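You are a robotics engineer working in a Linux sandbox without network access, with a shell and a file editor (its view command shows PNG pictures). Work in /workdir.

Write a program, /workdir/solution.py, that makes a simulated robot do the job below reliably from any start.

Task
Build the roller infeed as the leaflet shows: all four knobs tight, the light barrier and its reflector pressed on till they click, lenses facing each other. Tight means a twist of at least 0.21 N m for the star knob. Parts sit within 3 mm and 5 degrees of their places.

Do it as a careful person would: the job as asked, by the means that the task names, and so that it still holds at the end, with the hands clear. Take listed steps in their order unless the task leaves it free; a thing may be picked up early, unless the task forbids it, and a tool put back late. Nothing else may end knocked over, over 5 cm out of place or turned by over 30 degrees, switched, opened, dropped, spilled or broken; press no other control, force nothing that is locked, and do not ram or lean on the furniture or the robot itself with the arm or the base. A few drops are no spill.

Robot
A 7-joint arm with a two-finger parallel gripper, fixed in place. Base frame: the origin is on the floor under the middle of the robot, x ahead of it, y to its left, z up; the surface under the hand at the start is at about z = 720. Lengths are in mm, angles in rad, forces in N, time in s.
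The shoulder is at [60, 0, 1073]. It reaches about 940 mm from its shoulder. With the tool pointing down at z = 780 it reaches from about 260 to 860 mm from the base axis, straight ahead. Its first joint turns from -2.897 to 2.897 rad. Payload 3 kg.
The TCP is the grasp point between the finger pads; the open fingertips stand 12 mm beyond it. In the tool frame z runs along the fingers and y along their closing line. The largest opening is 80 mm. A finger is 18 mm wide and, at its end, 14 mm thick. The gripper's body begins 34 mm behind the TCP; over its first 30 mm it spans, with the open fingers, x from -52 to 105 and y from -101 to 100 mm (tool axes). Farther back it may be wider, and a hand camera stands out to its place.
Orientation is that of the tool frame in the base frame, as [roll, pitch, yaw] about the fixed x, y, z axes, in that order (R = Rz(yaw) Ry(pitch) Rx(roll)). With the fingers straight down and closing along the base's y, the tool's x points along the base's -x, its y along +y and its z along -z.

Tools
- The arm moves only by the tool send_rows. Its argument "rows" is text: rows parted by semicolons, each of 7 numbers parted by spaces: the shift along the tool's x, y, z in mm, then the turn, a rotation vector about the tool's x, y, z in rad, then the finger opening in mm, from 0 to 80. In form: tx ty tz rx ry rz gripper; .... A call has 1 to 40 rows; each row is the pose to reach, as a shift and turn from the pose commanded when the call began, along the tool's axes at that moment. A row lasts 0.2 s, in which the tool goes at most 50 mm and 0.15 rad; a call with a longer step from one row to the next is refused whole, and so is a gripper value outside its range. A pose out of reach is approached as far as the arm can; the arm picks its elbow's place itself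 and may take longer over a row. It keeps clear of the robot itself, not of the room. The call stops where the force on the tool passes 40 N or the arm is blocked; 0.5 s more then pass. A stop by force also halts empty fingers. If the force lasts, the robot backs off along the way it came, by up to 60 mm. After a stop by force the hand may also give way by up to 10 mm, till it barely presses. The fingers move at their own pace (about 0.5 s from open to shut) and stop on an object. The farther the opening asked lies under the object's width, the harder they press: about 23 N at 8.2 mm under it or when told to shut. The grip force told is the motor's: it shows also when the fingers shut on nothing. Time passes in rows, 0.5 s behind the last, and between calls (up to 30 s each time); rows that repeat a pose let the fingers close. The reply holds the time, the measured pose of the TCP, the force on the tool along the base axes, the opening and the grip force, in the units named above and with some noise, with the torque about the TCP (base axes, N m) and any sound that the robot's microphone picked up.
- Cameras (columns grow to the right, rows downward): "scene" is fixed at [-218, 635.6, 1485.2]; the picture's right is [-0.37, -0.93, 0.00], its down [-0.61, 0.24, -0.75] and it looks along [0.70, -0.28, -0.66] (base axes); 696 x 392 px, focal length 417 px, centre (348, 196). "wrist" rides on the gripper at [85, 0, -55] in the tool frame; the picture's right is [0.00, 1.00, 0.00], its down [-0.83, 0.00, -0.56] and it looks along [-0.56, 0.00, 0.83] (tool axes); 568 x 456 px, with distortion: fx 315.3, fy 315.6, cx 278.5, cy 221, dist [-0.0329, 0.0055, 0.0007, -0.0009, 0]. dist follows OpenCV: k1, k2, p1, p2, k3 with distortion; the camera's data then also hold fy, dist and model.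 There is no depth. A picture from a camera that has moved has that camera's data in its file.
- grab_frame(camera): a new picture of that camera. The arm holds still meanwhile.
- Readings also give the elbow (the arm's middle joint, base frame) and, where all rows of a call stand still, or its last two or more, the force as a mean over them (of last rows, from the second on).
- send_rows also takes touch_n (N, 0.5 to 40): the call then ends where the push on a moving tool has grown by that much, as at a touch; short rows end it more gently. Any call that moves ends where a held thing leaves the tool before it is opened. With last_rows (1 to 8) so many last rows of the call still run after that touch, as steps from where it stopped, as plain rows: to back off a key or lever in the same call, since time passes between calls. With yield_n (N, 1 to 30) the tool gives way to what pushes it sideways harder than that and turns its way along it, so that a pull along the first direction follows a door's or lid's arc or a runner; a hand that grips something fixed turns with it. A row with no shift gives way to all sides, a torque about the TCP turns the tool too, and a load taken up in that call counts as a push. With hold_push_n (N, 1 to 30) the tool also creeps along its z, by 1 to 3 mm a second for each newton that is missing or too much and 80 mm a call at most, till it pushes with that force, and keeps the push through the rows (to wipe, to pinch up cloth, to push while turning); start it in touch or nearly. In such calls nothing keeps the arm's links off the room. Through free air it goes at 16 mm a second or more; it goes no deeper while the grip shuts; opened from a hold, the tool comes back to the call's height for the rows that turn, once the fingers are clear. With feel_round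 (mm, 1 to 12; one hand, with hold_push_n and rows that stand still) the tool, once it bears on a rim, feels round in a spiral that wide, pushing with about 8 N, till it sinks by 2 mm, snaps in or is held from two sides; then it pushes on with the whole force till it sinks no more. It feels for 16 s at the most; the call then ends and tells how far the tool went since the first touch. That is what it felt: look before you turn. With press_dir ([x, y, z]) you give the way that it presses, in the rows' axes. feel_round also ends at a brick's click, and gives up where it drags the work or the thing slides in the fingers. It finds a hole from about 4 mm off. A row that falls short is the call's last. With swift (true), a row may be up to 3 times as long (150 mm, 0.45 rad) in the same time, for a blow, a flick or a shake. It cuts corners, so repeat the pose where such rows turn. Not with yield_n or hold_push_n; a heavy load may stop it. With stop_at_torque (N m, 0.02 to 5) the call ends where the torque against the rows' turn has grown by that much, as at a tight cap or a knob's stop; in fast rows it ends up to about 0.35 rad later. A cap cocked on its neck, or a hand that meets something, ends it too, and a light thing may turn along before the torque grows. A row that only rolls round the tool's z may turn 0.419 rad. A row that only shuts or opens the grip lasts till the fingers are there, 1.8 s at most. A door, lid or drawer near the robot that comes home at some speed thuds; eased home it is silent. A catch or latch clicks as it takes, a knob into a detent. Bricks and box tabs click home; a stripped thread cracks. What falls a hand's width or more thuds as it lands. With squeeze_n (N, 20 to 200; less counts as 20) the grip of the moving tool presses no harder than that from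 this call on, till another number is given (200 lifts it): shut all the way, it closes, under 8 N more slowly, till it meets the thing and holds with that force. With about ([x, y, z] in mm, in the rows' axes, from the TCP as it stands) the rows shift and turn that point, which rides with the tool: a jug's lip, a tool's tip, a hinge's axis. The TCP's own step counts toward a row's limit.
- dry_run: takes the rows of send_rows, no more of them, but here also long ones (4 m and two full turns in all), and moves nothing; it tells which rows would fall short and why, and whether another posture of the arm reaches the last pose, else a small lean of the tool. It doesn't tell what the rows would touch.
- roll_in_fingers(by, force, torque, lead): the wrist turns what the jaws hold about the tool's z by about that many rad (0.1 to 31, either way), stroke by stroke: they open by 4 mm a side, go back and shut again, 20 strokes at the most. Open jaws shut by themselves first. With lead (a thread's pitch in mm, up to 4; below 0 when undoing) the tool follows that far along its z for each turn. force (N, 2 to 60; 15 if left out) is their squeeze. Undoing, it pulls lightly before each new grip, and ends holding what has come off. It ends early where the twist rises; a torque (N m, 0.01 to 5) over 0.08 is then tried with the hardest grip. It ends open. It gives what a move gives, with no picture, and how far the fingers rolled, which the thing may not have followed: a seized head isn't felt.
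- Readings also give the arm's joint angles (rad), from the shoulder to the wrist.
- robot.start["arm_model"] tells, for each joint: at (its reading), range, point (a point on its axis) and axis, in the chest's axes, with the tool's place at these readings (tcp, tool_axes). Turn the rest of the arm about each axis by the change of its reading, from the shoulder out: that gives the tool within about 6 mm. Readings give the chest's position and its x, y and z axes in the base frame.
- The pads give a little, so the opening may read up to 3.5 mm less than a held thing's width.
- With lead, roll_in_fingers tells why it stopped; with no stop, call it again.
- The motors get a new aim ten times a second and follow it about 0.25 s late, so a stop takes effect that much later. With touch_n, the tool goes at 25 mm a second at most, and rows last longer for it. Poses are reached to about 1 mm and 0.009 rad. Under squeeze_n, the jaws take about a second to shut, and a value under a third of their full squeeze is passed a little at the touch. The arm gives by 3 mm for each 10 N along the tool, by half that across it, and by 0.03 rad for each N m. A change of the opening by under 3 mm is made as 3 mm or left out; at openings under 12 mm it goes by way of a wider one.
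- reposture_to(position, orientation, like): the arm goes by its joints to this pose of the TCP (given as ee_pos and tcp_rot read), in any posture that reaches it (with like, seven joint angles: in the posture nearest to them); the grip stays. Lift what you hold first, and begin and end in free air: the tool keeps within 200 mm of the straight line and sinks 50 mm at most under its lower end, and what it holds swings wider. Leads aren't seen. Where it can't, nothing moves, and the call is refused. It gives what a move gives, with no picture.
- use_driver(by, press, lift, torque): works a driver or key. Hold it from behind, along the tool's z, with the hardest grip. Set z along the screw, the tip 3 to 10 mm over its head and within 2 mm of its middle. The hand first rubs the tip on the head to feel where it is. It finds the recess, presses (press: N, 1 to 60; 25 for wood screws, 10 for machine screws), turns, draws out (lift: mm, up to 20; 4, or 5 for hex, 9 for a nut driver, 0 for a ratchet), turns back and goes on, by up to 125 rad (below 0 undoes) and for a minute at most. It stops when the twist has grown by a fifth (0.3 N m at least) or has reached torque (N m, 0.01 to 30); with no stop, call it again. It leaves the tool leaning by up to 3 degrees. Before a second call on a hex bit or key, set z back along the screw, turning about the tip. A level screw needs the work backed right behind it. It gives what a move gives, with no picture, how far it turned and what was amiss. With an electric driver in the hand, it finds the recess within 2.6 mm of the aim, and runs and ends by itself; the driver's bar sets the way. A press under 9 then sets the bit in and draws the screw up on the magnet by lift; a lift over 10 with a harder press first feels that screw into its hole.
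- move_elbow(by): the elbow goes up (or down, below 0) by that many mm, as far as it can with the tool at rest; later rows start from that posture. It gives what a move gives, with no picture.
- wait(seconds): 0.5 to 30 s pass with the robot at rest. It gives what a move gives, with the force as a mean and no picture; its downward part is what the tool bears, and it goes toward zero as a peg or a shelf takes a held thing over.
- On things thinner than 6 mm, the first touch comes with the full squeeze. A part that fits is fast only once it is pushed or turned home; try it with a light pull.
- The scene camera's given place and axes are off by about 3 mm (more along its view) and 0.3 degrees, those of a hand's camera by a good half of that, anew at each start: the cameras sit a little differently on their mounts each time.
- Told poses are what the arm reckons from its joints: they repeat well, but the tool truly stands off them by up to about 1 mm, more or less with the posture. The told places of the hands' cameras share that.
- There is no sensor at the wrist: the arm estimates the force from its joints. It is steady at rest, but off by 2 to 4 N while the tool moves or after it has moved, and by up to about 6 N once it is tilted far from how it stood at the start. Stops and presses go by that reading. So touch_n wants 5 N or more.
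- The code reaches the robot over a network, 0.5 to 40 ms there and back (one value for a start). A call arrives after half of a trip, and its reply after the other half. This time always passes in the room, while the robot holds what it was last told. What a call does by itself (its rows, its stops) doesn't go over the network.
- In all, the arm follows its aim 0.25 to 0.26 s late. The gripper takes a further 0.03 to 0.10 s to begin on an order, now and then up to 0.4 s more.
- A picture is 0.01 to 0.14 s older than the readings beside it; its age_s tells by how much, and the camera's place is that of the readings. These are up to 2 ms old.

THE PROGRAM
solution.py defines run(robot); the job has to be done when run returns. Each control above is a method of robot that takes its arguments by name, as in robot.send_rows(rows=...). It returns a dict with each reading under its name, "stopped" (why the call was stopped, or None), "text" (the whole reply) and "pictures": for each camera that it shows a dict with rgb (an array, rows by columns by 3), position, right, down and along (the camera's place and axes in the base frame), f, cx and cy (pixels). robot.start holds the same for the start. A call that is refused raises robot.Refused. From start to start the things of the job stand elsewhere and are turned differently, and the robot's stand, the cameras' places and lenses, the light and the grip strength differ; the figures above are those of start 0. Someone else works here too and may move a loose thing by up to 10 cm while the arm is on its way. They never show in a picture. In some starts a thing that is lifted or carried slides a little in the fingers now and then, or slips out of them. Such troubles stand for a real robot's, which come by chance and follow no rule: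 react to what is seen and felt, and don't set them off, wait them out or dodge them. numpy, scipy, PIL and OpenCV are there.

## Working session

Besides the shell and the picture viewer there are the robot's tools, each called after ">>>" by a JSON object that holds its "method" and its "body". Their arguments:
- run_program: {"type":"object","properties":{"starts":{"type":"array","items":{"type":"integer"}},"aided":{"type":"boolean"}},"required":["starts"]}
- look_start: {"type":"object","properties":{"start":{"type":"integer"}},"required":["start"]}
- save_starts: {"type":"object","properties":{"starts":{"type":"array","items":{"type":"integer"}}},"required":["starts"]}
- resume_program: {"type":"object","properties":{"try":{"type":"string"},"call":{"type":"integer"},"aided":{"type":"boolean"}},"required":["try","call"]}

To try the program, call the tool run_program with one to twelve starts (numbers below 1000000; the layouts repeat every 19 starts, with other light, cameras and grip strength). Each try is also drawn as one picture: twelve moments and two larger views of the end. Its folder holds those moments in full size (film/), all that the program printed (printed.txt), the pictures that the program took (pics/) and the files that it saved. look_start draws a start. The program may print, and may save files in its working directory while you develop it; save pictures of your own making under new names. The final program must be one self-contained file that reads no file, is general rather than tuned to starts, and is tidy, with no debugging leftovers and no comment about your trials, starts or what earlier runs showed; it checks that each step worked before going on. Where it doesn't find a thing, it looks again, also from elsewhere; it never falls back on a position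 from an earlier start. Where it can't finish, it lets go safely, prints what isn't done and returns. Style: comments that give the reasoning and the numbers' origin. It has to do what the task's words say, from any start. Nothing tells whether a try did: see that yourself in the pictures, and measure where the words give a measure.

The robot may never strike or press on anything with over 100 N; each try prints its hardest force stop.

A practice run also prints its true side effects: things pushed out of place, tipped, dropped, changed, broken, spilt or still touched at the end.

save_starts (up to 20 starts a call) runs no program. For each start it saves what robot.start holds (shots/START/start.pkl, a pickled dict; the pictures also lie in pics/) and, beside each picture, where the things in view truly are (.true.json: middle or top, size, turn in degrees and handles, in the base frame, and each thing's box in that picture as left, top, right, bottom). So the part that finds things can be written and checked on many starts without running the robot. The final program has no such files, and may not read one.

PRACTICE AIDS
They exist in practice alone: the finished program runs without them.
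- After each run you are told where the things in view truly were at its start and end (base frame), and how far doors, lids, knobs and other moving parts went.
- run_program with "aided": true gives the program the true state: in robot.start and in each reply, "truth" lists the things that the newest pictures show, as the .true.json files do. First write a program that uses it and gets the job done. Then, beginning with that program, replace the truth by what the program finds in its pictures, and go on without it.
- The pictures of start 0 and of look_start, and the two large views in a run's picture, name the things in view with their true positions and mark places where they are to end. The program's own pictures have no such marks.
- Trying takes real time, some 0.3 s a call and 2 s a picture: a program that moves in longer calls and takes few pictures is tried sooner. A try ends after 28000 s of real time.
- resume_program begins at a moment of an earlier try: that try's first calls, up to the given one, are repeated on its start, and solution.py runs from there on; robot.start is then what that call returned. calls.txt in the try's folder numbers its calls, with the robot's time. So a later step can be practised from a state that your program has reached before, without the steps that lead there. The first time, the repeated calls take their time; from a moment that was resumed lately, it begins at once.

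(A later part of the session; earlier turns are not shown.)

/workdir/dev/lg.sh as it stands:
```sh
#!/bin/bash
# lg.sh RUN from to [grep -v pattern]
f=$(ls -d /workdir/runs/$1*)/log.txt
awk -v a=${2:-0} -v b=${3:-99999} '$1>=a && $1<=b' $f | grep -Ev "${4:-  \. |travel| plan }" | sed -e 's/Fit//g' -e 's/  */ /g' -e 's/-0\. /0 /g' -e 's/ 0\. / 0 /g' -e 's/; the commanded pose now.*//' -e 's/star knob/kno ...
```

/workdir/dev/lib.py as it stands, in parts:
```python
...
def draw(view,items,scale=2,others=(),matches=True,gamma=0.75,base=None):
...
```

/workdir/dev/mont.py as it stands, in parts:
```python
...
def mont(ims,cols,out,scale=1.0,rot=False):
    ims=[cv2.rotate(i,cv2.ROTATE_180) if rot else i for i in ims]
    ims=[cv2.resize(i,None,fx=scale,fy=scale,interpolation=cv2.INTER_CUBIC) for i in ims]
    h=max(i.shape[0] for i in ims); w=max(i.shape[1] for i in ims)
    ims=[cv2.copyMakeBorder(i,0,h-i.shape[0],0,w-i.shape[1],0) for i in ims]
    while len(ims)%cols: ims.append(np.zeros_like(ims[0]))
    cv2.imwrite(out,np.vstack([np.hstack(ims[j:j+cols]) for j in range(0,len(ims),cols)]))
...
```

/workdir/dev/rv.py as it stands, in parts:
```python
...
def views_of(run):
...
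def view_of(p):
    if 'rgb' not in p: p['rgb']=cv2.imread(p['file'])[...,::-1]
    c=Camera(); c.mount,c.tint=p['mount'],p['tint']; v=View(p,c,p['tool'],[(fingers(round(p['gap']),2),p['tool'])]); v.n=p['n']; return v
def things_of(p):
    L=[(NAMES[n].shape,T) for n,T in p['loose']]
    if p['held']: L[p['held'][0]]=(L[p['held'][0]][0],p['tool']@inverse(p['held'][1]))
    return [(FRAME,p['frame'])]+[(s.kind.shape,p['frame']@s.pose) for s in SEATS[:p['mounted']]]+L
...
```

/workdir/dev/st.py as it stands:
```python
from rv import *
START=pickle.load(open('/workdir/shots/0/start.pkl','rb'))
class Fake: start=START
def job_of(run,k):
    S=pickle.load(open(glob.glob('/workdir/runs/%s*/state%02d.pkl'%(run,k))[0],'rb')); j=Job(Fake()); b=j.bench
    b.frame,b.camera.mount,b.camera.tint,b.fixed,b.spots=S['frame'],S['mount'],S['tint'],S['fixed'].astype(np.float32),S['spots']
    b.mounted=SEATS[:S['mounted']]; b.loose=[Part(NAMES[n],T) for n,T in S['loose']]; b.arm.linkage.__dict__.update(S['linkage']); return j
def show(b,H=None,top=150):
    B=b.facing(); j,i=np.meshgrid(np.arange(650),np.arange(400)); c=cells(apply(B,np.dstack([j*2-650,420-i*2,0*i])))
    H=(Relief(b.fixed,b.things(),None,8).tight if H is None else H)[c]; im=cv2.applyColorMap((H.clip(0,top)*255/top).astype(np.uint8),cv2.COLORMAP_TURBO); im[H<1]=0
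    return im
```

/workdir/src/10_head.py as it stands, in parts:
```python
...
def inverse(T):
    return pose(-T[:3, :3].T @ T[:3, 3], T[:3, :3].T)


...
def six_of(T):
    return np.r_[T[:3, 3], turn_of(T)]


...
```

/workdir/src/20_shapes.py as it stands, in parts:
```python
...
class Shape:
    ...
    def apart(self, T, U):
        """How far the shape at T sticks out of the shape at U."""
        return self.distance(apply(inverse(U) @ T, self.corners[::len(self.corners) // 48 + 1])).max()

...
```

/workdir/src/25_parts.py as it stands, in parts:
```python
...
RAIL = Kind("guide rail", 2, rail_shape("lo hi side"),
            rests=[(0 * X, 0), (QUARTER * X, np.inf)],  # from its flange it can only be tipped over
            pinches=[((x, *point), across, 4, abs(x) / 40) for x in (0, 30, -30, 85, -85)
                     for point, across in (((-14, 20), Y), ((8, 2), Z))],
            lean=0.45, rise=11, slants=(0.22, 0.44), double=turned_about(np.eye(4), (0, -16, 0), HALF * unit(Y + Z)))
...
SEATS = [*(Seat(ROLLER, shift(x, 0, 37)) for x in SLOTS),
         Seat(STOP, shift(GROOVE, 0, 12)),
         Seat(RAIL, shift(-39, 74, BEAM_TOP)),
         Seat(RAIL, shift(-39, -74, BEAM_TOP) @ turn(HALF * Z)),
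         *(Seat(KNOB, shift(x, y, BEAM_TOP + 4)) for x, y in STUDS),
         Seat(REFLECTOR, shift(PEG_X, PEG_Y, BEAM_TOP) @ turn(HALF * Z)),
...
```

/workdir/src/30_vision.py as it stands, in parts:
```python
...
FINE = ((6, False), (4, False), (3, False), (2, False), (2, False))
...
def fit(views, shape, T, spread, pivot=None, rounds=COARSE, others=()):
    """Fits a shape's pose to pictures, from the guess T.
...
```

>>> {"method": "resume_program", "body": {"try": "050_start153", "call": 175, "aided": true}}

```text
start 153: the program ran to its end; ended at 423 s after 65 calls; force stops 0; side effects: none; picture: runs/053_start153/film.png
truly, at the start (base frame, mm): roller frame middle [604.0, -27.0, 748.0], turned -91.0 degrees; roller middle [350.0, 248.0, 741.0], turned 2.0 degrees; roller middle [401.0, 227.0, 741.0], turned 3.0 degrees; roller middle [451.0, 229.0, 741.0], turned 3.0 degrees; roller middle [501.0, 231.0, 741.0], turned 3.0 degrees; roller middle [551.0, 234.0, 741.0], turned 3.0 degrees; roller middle [681.0, 223.0, 735.0], turned 8.0 degrees; guide rail middle [426.0, 20.0, 734.0], turned 96.0 degrees; guide rail middle [336.0, -57.0, 734.0], turned 93.0 degrees; end stop middle [706.0, -336.0, 753.0], turned 68.0 degrees; star knob middle [420.0, -198.0, 735.0], turned -80.0 degrees; star knob middle [344.0, -449.0, 735.0], turned 44.0 degrees; star knob middle [445.0, -432.0, 735.0], turned 116.0 degrees; star knob middle [665.0, -268.0, 735.0], turned -174.0 degrees; light barrier middle [524.0, -371.0, 730.0], turned 57.0 degrees; reflector middle [450.0, -344.0, 728.0], turned 136.0 degrees
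truly, at the end (base frame, mm): roller frame middle [604.0, -27.0, 748.0], turned -91.0 degrees; roller middle [602.0, -129.0, 757.0], turned -91.0 degrees; roller middle [603.0, -81.0, 757.0], turned -91.0 degrees; roller middle [605.0, -34.0, 757.0], turned -91.0 degrees; roller middle [606.0, 13.0, 757.0], turned -91.0 degrees; roller middle [607.0, 60.0, 757.0], turned -91.0 degrees; roller middle [609.0, 106.0, 757.0], turned 89.0 degrees; guide rail middle [680.0, 11.0, 780.0], turned -91.0 degrees; guide rail middle [532.0, 14.0, 780.0], turned 89.0 degrees; end stop middle [600.0, -168.0, 765.0], turned 89.0 degrees; star knob middle [420.0, -198.0, 735.0], turned -80.0 degrees; star knob middle [344.0, -449.0, 735.0], turned 44.0 degrees; star knob middle [445.0, -432.0, 735.0], turned 116.0 degrees; star knob middle [665.0, -268.0, 735.0], turned -174.0 degrees; light barrier middle [524.0, -371.0, 730.0], turned 57.0 degrees; reflector middle [450.0, -344.0, 728.0], turned 136.0 degrees
truly, parts that move: white sample box lid flap turns from 90 (shut) to 0 (open) degrees: 0 at the start, 0 to 0 on the way, 0 at the end
guide rail: it isn't where it was
guide rail: the hand has no room to take it
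Not mounted: star knob, star knob, star knob, star knob, reflector, light barrier.
calls 240 real 75 sim 423 {'send': 38, 'repo': 1, 'grab': 11}
```

```bash
cd /workdir; W=170 dev/lg.sh 053_start153 190 400 "  \. |travel| plan |see_hold|frame_in" | head -30
```

```text
191 lower [[680.41 9.25 766.07 0 0 -1.6 ] 0]  off [-0.47 0.03 1.1 0 0. 0 ]
194 confirm [guide rail@[680.3 9.7 782.3] [v194] True] -> True [(0.93/478) (0.93/478)]x132 moved [-0.7 -0.43 2.28 -0.02 0.02 0 ] truth off [ 0.3 -1.3 2.3] yaw -91.0 tilt 
197 confirm [guide rail@[680.6 10.1 779.9] [v197]] -> True [(0.55/444) (0.95/316)]x136 moved [-18.02 -27.85 16.87 0.02 2.24 2.19] truth off [ 0.6 -0.9 -0.1] yaw -91.0 til
197 === FILL seat8 guide rail
199 confirm [guide rail@[336.8 -57. 733.9] [v199]] -> True [(0.93/423) (0.89/427)]x138 moved [ 0.36 0.18 0 0 0 0 ] truth off [ 0.8 0 -0.1] yaw 93.0 tilt 0
201 confirm [guide rail@[336.8 -57. 733.9] [v199 v201]] -> False [(0.32/985) (0.00/371)]x138 moved [0. 0 0. 0 0. 0.] truth off [ 4.8 57. -0.1] yaw 93.0 tilt 0
211 confirm [guide rail@[ 332.6 -113.8 734. ] [v206 v208 v211]] -> True [(0.58/895) (0.94/319)]x138 moved [-56.54 6.77 0.01 0 0. 0 ] truth off [ 0.6 0.2 0 ] yaw 93.0 tilt
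211 confirm [knob@[ 420.4 -199.1 734.1] [v206 v208]] -> True [(0.92/102) (0.88/50)]x15 moved [ 0.1 0 0.39 0 0 0 ] truth off [ 0.4 -1.1 -0.9] yaw -80.0 tilt 90
211 review [[v206 v208 v211]]  7
211 find_missing [[v206 v208 v211] [[336.99 -57.35 720. 0 0. 0 ] [480 480 72]]] -> True missing []; last [('light barrier@[ 523.7 -372. 729.8]', array([-0., 1., 0.]), 'tr
211 search [[336.99 -57.35 733.95]]  
213 confirm [guide rail@[ 332.5 -114.4 734. ] [v213]] -> True [(0.95/425) (0.89/428)]x138 moved [-0.62 0.14 0 0 0 0 ] truth off [ 0.5 -0.4 0 ] yaw 93.0 tilt 0
215 confirm [guide rail@[ 332.3 -114.6 734. ] [v213 v215]] -> True [(0.90/800) (0.96/370)]x138 moved [-0.15 0.19 0.01 0 0 0 ] truth off [ 0.3 -0.6 0 ] yaw 93.0 tilt 0
218 lift [14] -> True 
226 lower [[532.75 13.03 766.2 0 0. 1.54] 0]  off [ 0.15 0.21 -0.3 0 0. 0 ]
229 confirm [guide rail@[532.5 13.6 779.9] [v229] True] -> True [(0.88/363) (0.87/364)]x132 moved [ 0.53 0.24 -0.22 0 0 0. ] truth off [ 0.5 -0.4 -0.1] yaw 89.0 tilt 0
232 confirm [guide rail@[525.1 19.9 791.4] [v232]] -> True [(0.64/564) (0.70/542)]x136 moved [ 9.87 -0.02 9.64 0 0 0 ] truth off [-6.9 5.9 11.4] yaw 89.0 tilt 0
239 confirm [knob@[ 420.7 -199.3 734.1] [v235]] -> True [(0.97/37) (0.93/41)]x15 moved [-0.16 0 -0.15 0 0 0 ] truth off [ 0.7 -1.3 -0.9] yaw -80.0 tilt 90
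239 confirm [reflector@[ 450.3 -344.2 727.8] [v239]] -> True [(1.00/28) (1.00/27)]x13 moved [ 0.64 0 -0.05 0 0. 0 ] truth off [ 0.3 -0.2 -0.2] yaw 136.0 tilt 90
239 confirm [light barrier@[ 523.9 -372.2 729.8] [v235]] -> True [(0.81/16) (0.88/17)]x13 moved [-0.04 0 -0.32 0 0. 0 ] truth off [-0.1 -1.2 -0.2] yaw 57.0 tilt 90
239 confirm [guide rail@[532.6 13.2 780. ] [v235 v237 v239]] -> True [(0.49/1111) (0.76/292)]x136 moved [ 6.46 -25.46 6.24 0 2.22 2.22] truth off [ 0.6 -0.8 0 ] yaw 89.0 
239 review [[v235 v237 v239]]  7
239 find_missing [[v235 v237 v239] [[534.97 29.53 720. 0 0. 0 ] [480 480 72]]] -> True missing []; last [('guide rail@[532.6 13.2 780. ]', array([ 0., -0., 1.]), 'truth o
239 search [[534.97 29.53 791.45]]  
```

```bash
cd /workdir/dev; cat > t84.py <<'EOF'
from st import *
A=views_of('053_start153'); p=A[232]; v=view_of(p); th=things_of(p); k=[i for i,t in enumerate(th) if t[0] is RAIL.shape and i>p['mounted']][0]
T=th[k][1]; others=th[:k]+th[k+1:]; H=p['frame']@SEATS[8].pose
print(RAIL.shape.apart(H,T))
for sp in ((8, 8, 0.02, 0.0003, 0.0003, 0.3),(1,1,.5,.003,.003,.03)):
    f=fit([v],RAIL.shape,H,sp,rounds=FINE,others=others); print(f[1:],six_of(inverse(H)@f.pose))
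U=[t for t in things_of(A[235])[9:] if t[0] is RAIL.shape][0][1]
mont([draw(v,[],1.2),draw(v,[(RAIL.shape,f.pose)],1.2,others),draw(v,[(RAIL.shape,U)],1.2,others)],3,'/workdir/v/a.png')
EOF
python t84.py
```

```text
19.55804065934171
(np.float64(0.6597701149425287), 435) [-0.05 -0.76 -0.   -0.    0.    0.  ]
(np.float64(0.6992665036674817), 409) [ 0.04 -0.85 -0.06 -0.    0.    0.  ]
```

View /workdir/v/a.png

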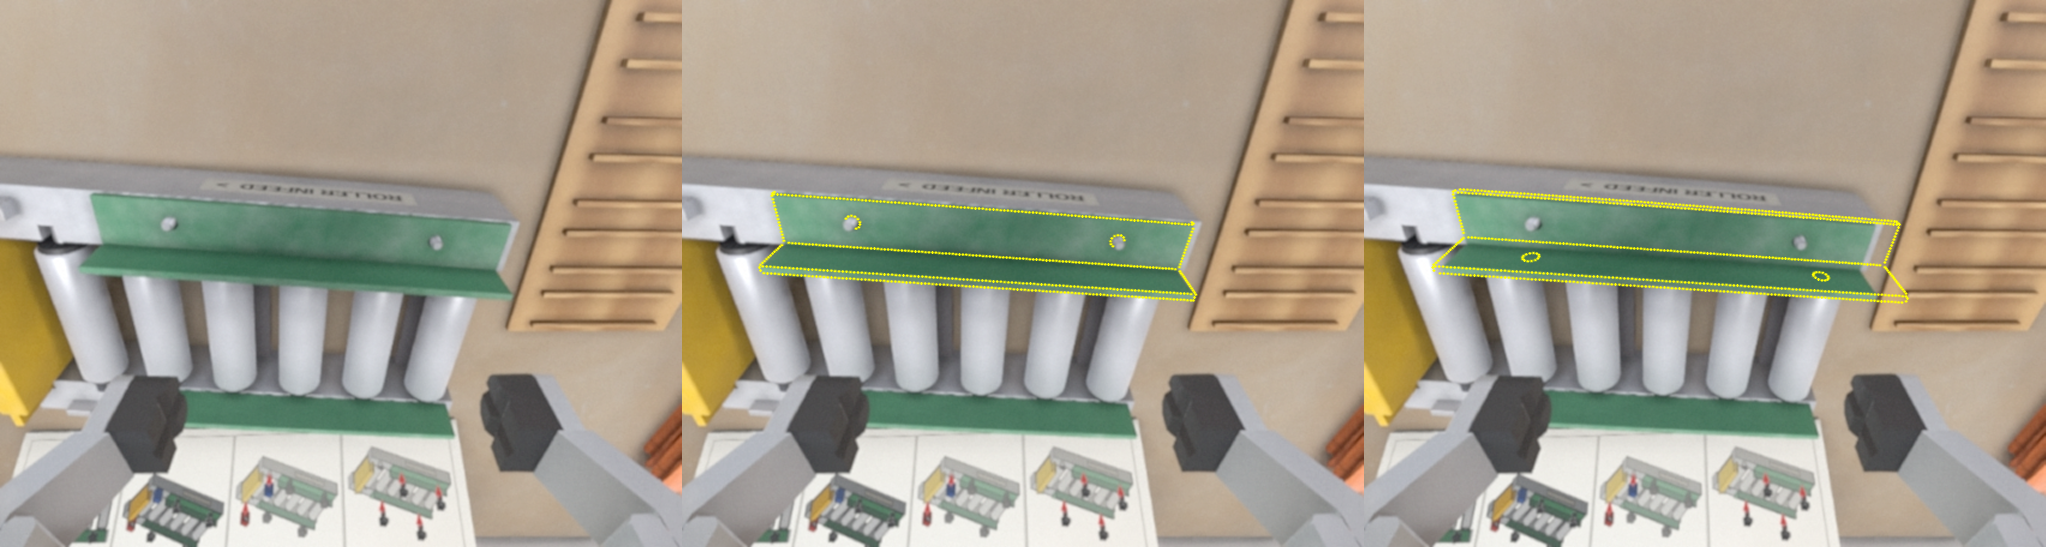

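```bash
cd /workdir; wc -l src/*; cat src/50_bench*
```

```text
   113 src/10_head.py
   178 src/20_shapes.py
   154 src/25_parts.py
   255 src/30_vision.py
   269 src/35_search.py
   110 src/38_relief.py
   217 src/40_arm.py
   215 src/45_plan.py
   300 src/50_bench.py
   493 src/60_job.py
  2304 total
# ---------------------------------------------------------------------------
# The bench: what is known to be where, and the looks that find it out.
# ---------------------------------------------------------------------------

class Part:
    """A part that isn't yet counted as mounted. `fast` once it is felt to be tight or clicked home."""

    def __init__(self, kind, T):
        self.kind, self.pose, self.fast = kind, kind.snapped(T)[0], False
        self.doubts = 0  # the looks that failed to bear its pose out

    @property
    def middle(self):
        return apply(self.pose, self.kind.shape.middle)


class Bench:
    def __init__(self, robot):
        self.robot, self.arm, self.camera = robot, Arm(robot), Camera()
        self.frame = None
        self.loose, self.mounted = [], []  # parts; seats
        self.fixed = np.full(GRID_SIZE, TALLEST, np.float32)  # nothing is free before it is seen
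        self.spots = None  # places 30 mm apart with bare bench all round
        self.swings = itertools.count(-1.2, 1.7)  # headings to search from; they never repeat

    def things(self, but=None):
        """(shape, pose) of all that is known, the frame first, but for one part."""
        if self.frame is None:
            return []
        return [(FRAME, self.frame), *((s.kind.shape, self.frame @ s.pose) for s in self.mounted),
                *((p.kind.shape, p.pose) for p in self.loose if p is not but)]

    def near(self, point, radius=np.inf):
        """The loose parts within that radius of a point, the nearest first."""
        ranked = sorted(self.loose, key=lambda part: np.linalg.norm(part.middle - point))
        return [part for part in ranked if np.linalg.norm(part.middle - point) < radius]

    def relief(self, but=None, margin=MARGINS[0]):
        return Relief(self.fixed, self.things(but), self.arm.linkage, margin)

    def travel(self, goal, part=None, hold=None):
        """Goes to a pose over all that is in the way, perhaps carrying a part.

        A joint may run out on the direct way, or the wrist swing low. Then it starts afresh from high up.
        """
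        arm, relief = self.arm, self.relief(part)
        load = np.zeros((0, 3)) if part is None else carried(part.kind, hold)

        def rows_to(end):
            way = relief.way(arm.aim, end, max(arm.gap, arm.opening), load)
            return [*divided(way, 20 if part else 40, 0.12), end]

        def safe(rows):
            path = arm.path(rows)
            return path and min(map(relief.arm_room, path)) > min(relief.arm_room(arm.joints), 0) - 10

        if not safe(rows := rows_to(goal)):
            arm.follow(rows_to(aloft(radial(goal[:3, 3]))))
            arm.straighten(0.1)
            if not safe(rows := rows_to(goal)):
                raise Setback("the arm doesn't get through along that way")
        arm.follow(rows)

    def look(self):
        arm = self.arm
        picture = self.robot.grab_frame(camera="wrist")["pictures"]["wrist"]
        return View(picture, self.camera, arm.tool, [(fingers(round(arm.gap), 2), arm.tool)])

    def covered(self, part, eye):
        """The share of a part that other things hide from an eye."""
        return hidden(apply(part.pose, part.kind.shape.probes[0]), eye, self.things(part)).mean()

    def look_at(self, point, distance, pitch, heading=None, part=None):
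        """A view of a point, as nearly as there is room from this distance, slant and heading.

        If there is a part to be seen, views in which little of it is hidden come first.
        """
        arm, relief = self.arm, self.relief()
        heading = radial(point) if heading is None else heading
        changes = itertools.product(np.arange(-6, 6) * HALF / 6, (0, 0.2, -0.2, 0.4, -0.4, 0.6), (1, 1.25, 1.6, 2))
        changes = sorted(changes, key=lambda c: abs(c[0]) + 2 * abs(c[1]) + 2 * c[2])
        for most_covered, (swing, tip, factor) in itertools.product((0.25, 0.5, 1), changes):
            axes = down(heading + swing, pitch + tip - angle_between(arm.camera[:3, 2], Z))
            camera = axes @ arm.camera
            eye = point - factor * distance * camera[:3, 2]
            if part and self.covered(part, eye) > most_covered:
                continue
            tool = shift(*(eye - camera[:3, 3])) @ axes
            room = min(relief.finger_room(tool, gap, 2) for gap in (0, 28, 54, 80))  # the jaws open there
            if room > 20 and relief.body_room(tool) > 15 and relief.admits(tool):
                self.travel(tool)
                arm.straighten(0.3)
                if arm.opening < 80:
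                    arm.set_jaws(80)
                return self.look()
        raise Setback("no room to look from")

    def facing(self):
        """The frame's place on the bench, with y away from the robot."""
        T = level(self.frame)
        return T if T[:3, 1] @ (T[:3, 3] - SHOULDER) > 0 else T @ turn(HALF * Z)

    def survey(self):
        """Views of the bench round the frame: a far row, which shows the leaflets, and a near one."""
        T = self.facing()
        columns = np.linspace(-400, 400, 5) * (1 if apply(inverse(T), self.arm.tool[:3, 3])[0] < 0 else -1)
        for x, y, distance, pitch in [*((x, 150, 480, 0.55) for x in columns),
                                      *((x, -140, 410, 0.15) for x in columns[::-1])]:
            yield self.look_at(apply(T, [x, y, 0]), distance, pitch)

    def beside(self, view):
        """A second view for stereo. The step slants, as stereo is blind to lines along it and print runs level."""
        self.arm.line(shift(*view.told[:3, :3] @ [24, -20, 0]) @ self.arm.aim, 40)
        return self.look()

    def map_fixed(self, pairs):
        """Maps all that isn't a known thing, and where the bench is bare."""
        views, known = [left for left, _ in pairs], self.things()
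        points = np.vstack([stereo(left, right, known) for left, right in pairs])
        points = points[points[:, 2] > TABLE + 15]
        points = points[bench_behind(views, points, known, 3) == 0]
        floor = np.c_[GRID.reshape(-1, 2), np.full(GRID[..., 0].size, TABLE)]
        bare = (bench_behind(views, floor, known) > 1).reshape(GRID_SIZE)
        leaflets, ashore = leaflet_heights(points, bare), inland(bare) > 120
        near = grown(leaflets, 60) > 0
        self.fixed = np.where(near, leaflets, clutter_heights(points[~near[cells(points)]], bare))
        for part in self.loose:
            if part.kind is ROLLER and part.middle[2] > TABLE + 18:
                # The board shows only in its rollers. It has six bays 50 mm apart, with ribs 10.5 mm high.
                across, along = np.abs(apply(inverse(part.pose), floor)[:, :2]).T.reshape(2, *GRID_SIZE)
                self.fixed = np.maximum(self.fixed, np.float32(10.5) * ((across < 38) & (along < 70)))
                bare &= (across > 135) | (along > 85)
        # A part that is dropped scatters by some 10 cm, so none is set down nearer to the bench's edge.
        self.spots = GRID[::15, ::15][((grown(np.uint8(~bare), 26) == 0) & ashore)[::15, ::15]]

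    def explore(self):
        """Finds the frame, and from there all else. The arm may hide it from the scene camera, so it steps aside."""
        for way in (None, 0.0, -1.2, 1.2, -0.6, 0.6):
            if way is not None:
                self.travel(aloft(way))
            view = View(self.robot.grab_frame(camera="scene")["pictures"]["scene"], Camera())
            view.camera.learn_tint([view])
            with contextlib.suppress(Setback):
                found = locate_frame([view], (shift(300, 0, TABLE), (1300, 1900, 56)), 7)  # all within reach
                if convincing(found, 55):
                    self.frame = found.pose
                    return self.take_stock()
        raise Setback("the frame isn't to be seen")

    def take_stock(self):
        """Calibrates the wrist camera on the roughly known frame, maps the bench and finds the parts."""
        self.camera.mount = np.eye(4)
        pairs = [(view, self.beside(view)) for view in self.survey()]
        views = [left for left, _ in pairs]
        self.camera.learn_tint(views)
        self.frame = level(locate_frame(views, (self.facing(), (700, 600, 55)), 5).pose)
        self.map_fixed(pairs)
        middle = self.facing()[:3, 3]
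        around = [self.look_at(middle, 260, 0.55, radial(middle) + swing) for swing in (-1.57, 0, 1.57, 3.0)]
        self.frame = calibrate(views, around, self.camera, self.frame)
        self.find_missing(views, self.whole())
        self.map_fixed(pairs)

    def whole(self):
        """The region in which the kit is laid out, with 10 cm to spare."""
        return self.facing() @ shift(40, -30), (1150, 720, 72)

    def missing(self, kind):
        return kind.count - sum(thing.kind is kind for thing in [*self.loose, *self.mounted])

    def find_missing(self, views, region, anyhow=False):
        """Adds the missing parts that these views show. Returns whether all are known now."""
        # A roller that falls on its like ends in the dip between two of them, 20 mm higher.
        dips = [[self.frame @ shift((a + b) / 2, y, 57.5) for y in range(-30, 31, 10)]
                for a, b in itertools.pairwise(SLOTS[:len(self.mounted)])]
        for kind in filter(self.missing, KINDS):
            fits = locate(views, kind, region, self.things(), self.missing(kind), anyhow,
                          dips if anyhow and kind is ROLLER else ())
            self.loose += [Part(kind, slid_along(views, kind, found.pose, self.things())) for found in fits]
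        return not any(map(self.missing, KINDS))

    def bears(self, shape, T, others):
        """Whether a shape at T rests on something, rather than sinking into the bench or hanging in the air."""
        points = apply(T, shape.skin(6))
        return points[:, 2].min() > TABLE - 2 and (
            Relief.room(self.fixed, points) < 3
            or any(other.distance(apply(inverse(U), points)).min() < 4 for other, U in others))

    def confirm(self, part, views, seated=False):
        """Refits a part to new views. Returns whether the last of them shows it there.

        One view tells depth poorly, and two may disagree by the arm's own error. So the freer a fit is,
        the more it must gain to be taken, in the last view too, and one that isn't borne comes last.
        A part with a double is tried in its seat as well, and one just felt to go home can't be the double.
        """
        kind, shape, others = part.kind, part.kind.shape, self.things(part)

        def best(guesses, spread, handicap):
            fits = [fit(views, shape, T, spread, rounds=rounds, others=others) for T, rounds in guesses]
            return max((((f.share + agreement(views[-1:], shape, f.pose, others).share) / 2 - handicap
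                         - 0.2 * (not self.bears(shape, f.pose, others)), f.pose) for f in fits),
                       key=lambda pair: pair[0])

        guesses = [(part.pose, WIDE), (part.pose, COARSE)]
        doubles = [] if kind.double is None or seated else [part.pose @ kind.double]
        free = best(guesses + [(T, WIDE) for T in doubles], (8, 8, 4, 0.05, 0.05, 0.3), 0.09)
        guesses += [(T, WIDE) for U in (free[1], *doubles) for T in kind.snapped(U, 3)[:-1][:3]]
        homes = [self.frame @ seat.pose for seat in SEATS if seat.kind is kind and doubles]
        guesses += [(T, FINE) for T in homes if shape.apart(T, part.pose) < 30]
        flat = best(guesses, (8, 8, 0.02, 0.0003, 0.0003, 0.3), 0.03)
        height, tilt = (0.5, 0.003) if seated else (0.02, 0.0003)  # the frame is known less well than the bench top
        kept = best([(part.pose, FINE[1:])], (1, 1, height, tilt, tilt, 0.03), 0)
        T = slid_along(views[-1:], kind, max(kept, flat, free, key=lambda pair: pair[0])[1], others)
        least = FAIR if shape.apart(T, part.pose) < 1.5 else GOOD
        if not credible(views[-1:], shape, agreement(views[-1:], shape, T, others), others, least):
            part.doubts += 1
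            return False
        part.pose = T
        return True

    def assembly(self):
        """The frame with what is mounted on it. The knobs are left out, as they end at any turn."""
        return Assembly([(FRAME, np.eye(4)), *((s.kind.shape, s.pose) for s in self.mounted if s.kind is not KNOB)])

    def fit_frame(self, views, T, spread, rounds):
        others = [(shape, U) for shape, U in self.things()[1:len(self.mounted) + 1] if shape is KNOB.shape]
        others += [(part.kind.shape, part.pose) for part in self.loose]
        return fit(views, self.assembly(), T, spread, rounds=rounds, others=others)

    def frame_in(self, view):
        """The frame's pose as one close view shows it, which cancels the errors of arm and camera there."""
        found = self.fit_frame([view], self.frame, (1, 1, 0.5, 0.002, 0.002, 0.005), FINE)
        if found.share < FAIR:
            raise Setback("the frame isn't where it was")
        return found.pose

    def follow_frame(self, views):
        """Refits the frame if these views show enough of it, and searches round it if it has been pushed."""
        spread = (5, 5, 0.02, 0.0001, 0.0001, 0.04)
        fits = [self.fit_frame(views, self.frame, spread, WIDE)]
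        if fits[0].share < GOOD and fits[0].tried > 150:
            fits += [self.fit_frame(views, T, spread, WIDE) for T in pushed_poses(views, self.assembly(), self.frame)]
        found = max(fits, key=lambda f: f.share * (f.tried > 350))
        if found.tried > 350 and found.share > GOOD:
            self.frame = found.pose

    def check_frame(self, part, hold):
        """Looks for the frame from high up, with a part in the hand."""
        views = []
        for side in (-0.2, 0.2):
            self.travel(aloft(radial(self.frame[:3, 3]) + side), part, hold)
            views.append(self.look())
            views[-1].blinds.append((part.kind.shape, self.arm.tool @ inverse(hold.pose)))
        self.follow_frame(views)

    def review(self, views):
        """Refits the frame. Forgets the parts that these views ought to show but don't, or that are in doubt."""
        self.follow_frame(views)
        for part in list(self.loose):
            bulk, others = apply(part.pose, part.kind.shape.probes[0]), self.things(part)
            shown = {view: (view.within(view.project(bulk), 10) & ~view.hidden(bulk, others)).mean() for view in views}
            showing = sorted((view for view in views if shown[view] > 0.6), key=shown.get)
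            if part.doubts > 1 or showing and not self.confirm(part, showing):
                self.loose.remove(part)

    def search(self, point):
        """Brings what is known up to date round a place where something went wrong; if need be, everywhere."""
        if self.search_round(point):
            return
        views = list(self.survey())
        self.review(views)
        if not self.find_missing(views, self.whole()):
            self.search_round(self.frame[:3, 3])

    def search_round(self, point):
        point = np.r_[point[:2], TABLE]
        swings = sorted(wrap(next(self.swings) - MID_HEADING) + MID_HEADING for _ in range(3))
        views = [self.look_at(point + 30 * Z, 280, 0.5, radial(point) + swing) for swing in swings]
        self.review(views)
        return (self.find_missing(views, (shift(*point), (480, 480, 72)))
                or self.find_missing(views, (level(self.frame), (390, 220, 120)), anyhow=True)
                or self.find_missing(views, (shift(*point), (420, 420, 120)), anyhow=True))

    def read_marks(self, part, view):
        """Turns a sensor's pose so that its lens and socket are where they are seen."""
        kind, axes = part.kind, part.pose[:3, :3]
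        doubts = [part.pose @ flip for flip in kind.alike]
        heading = bearing(axes[:, 2] if abs(axes[2, 2]) < 0.7 else axes[:, 1])
        against = np.zeros(len(doubts))
        for swing in (0, HALF, QUARTER, -QUARTER, None):
            against += [not marks_agree(view, kind, T, self.things(part)) for T in doubts]
            least, second = np.sort(against)[:2]
            if second > 2 * least or swing is None and second > least:
                part.pose = doubts[against.argmin()]
                return
            if swing is not None:
                view = self.look_at(part.middle, 170, 0.7, heading + swing, part)
        raise Setback("its lens and socket can't be told")
```

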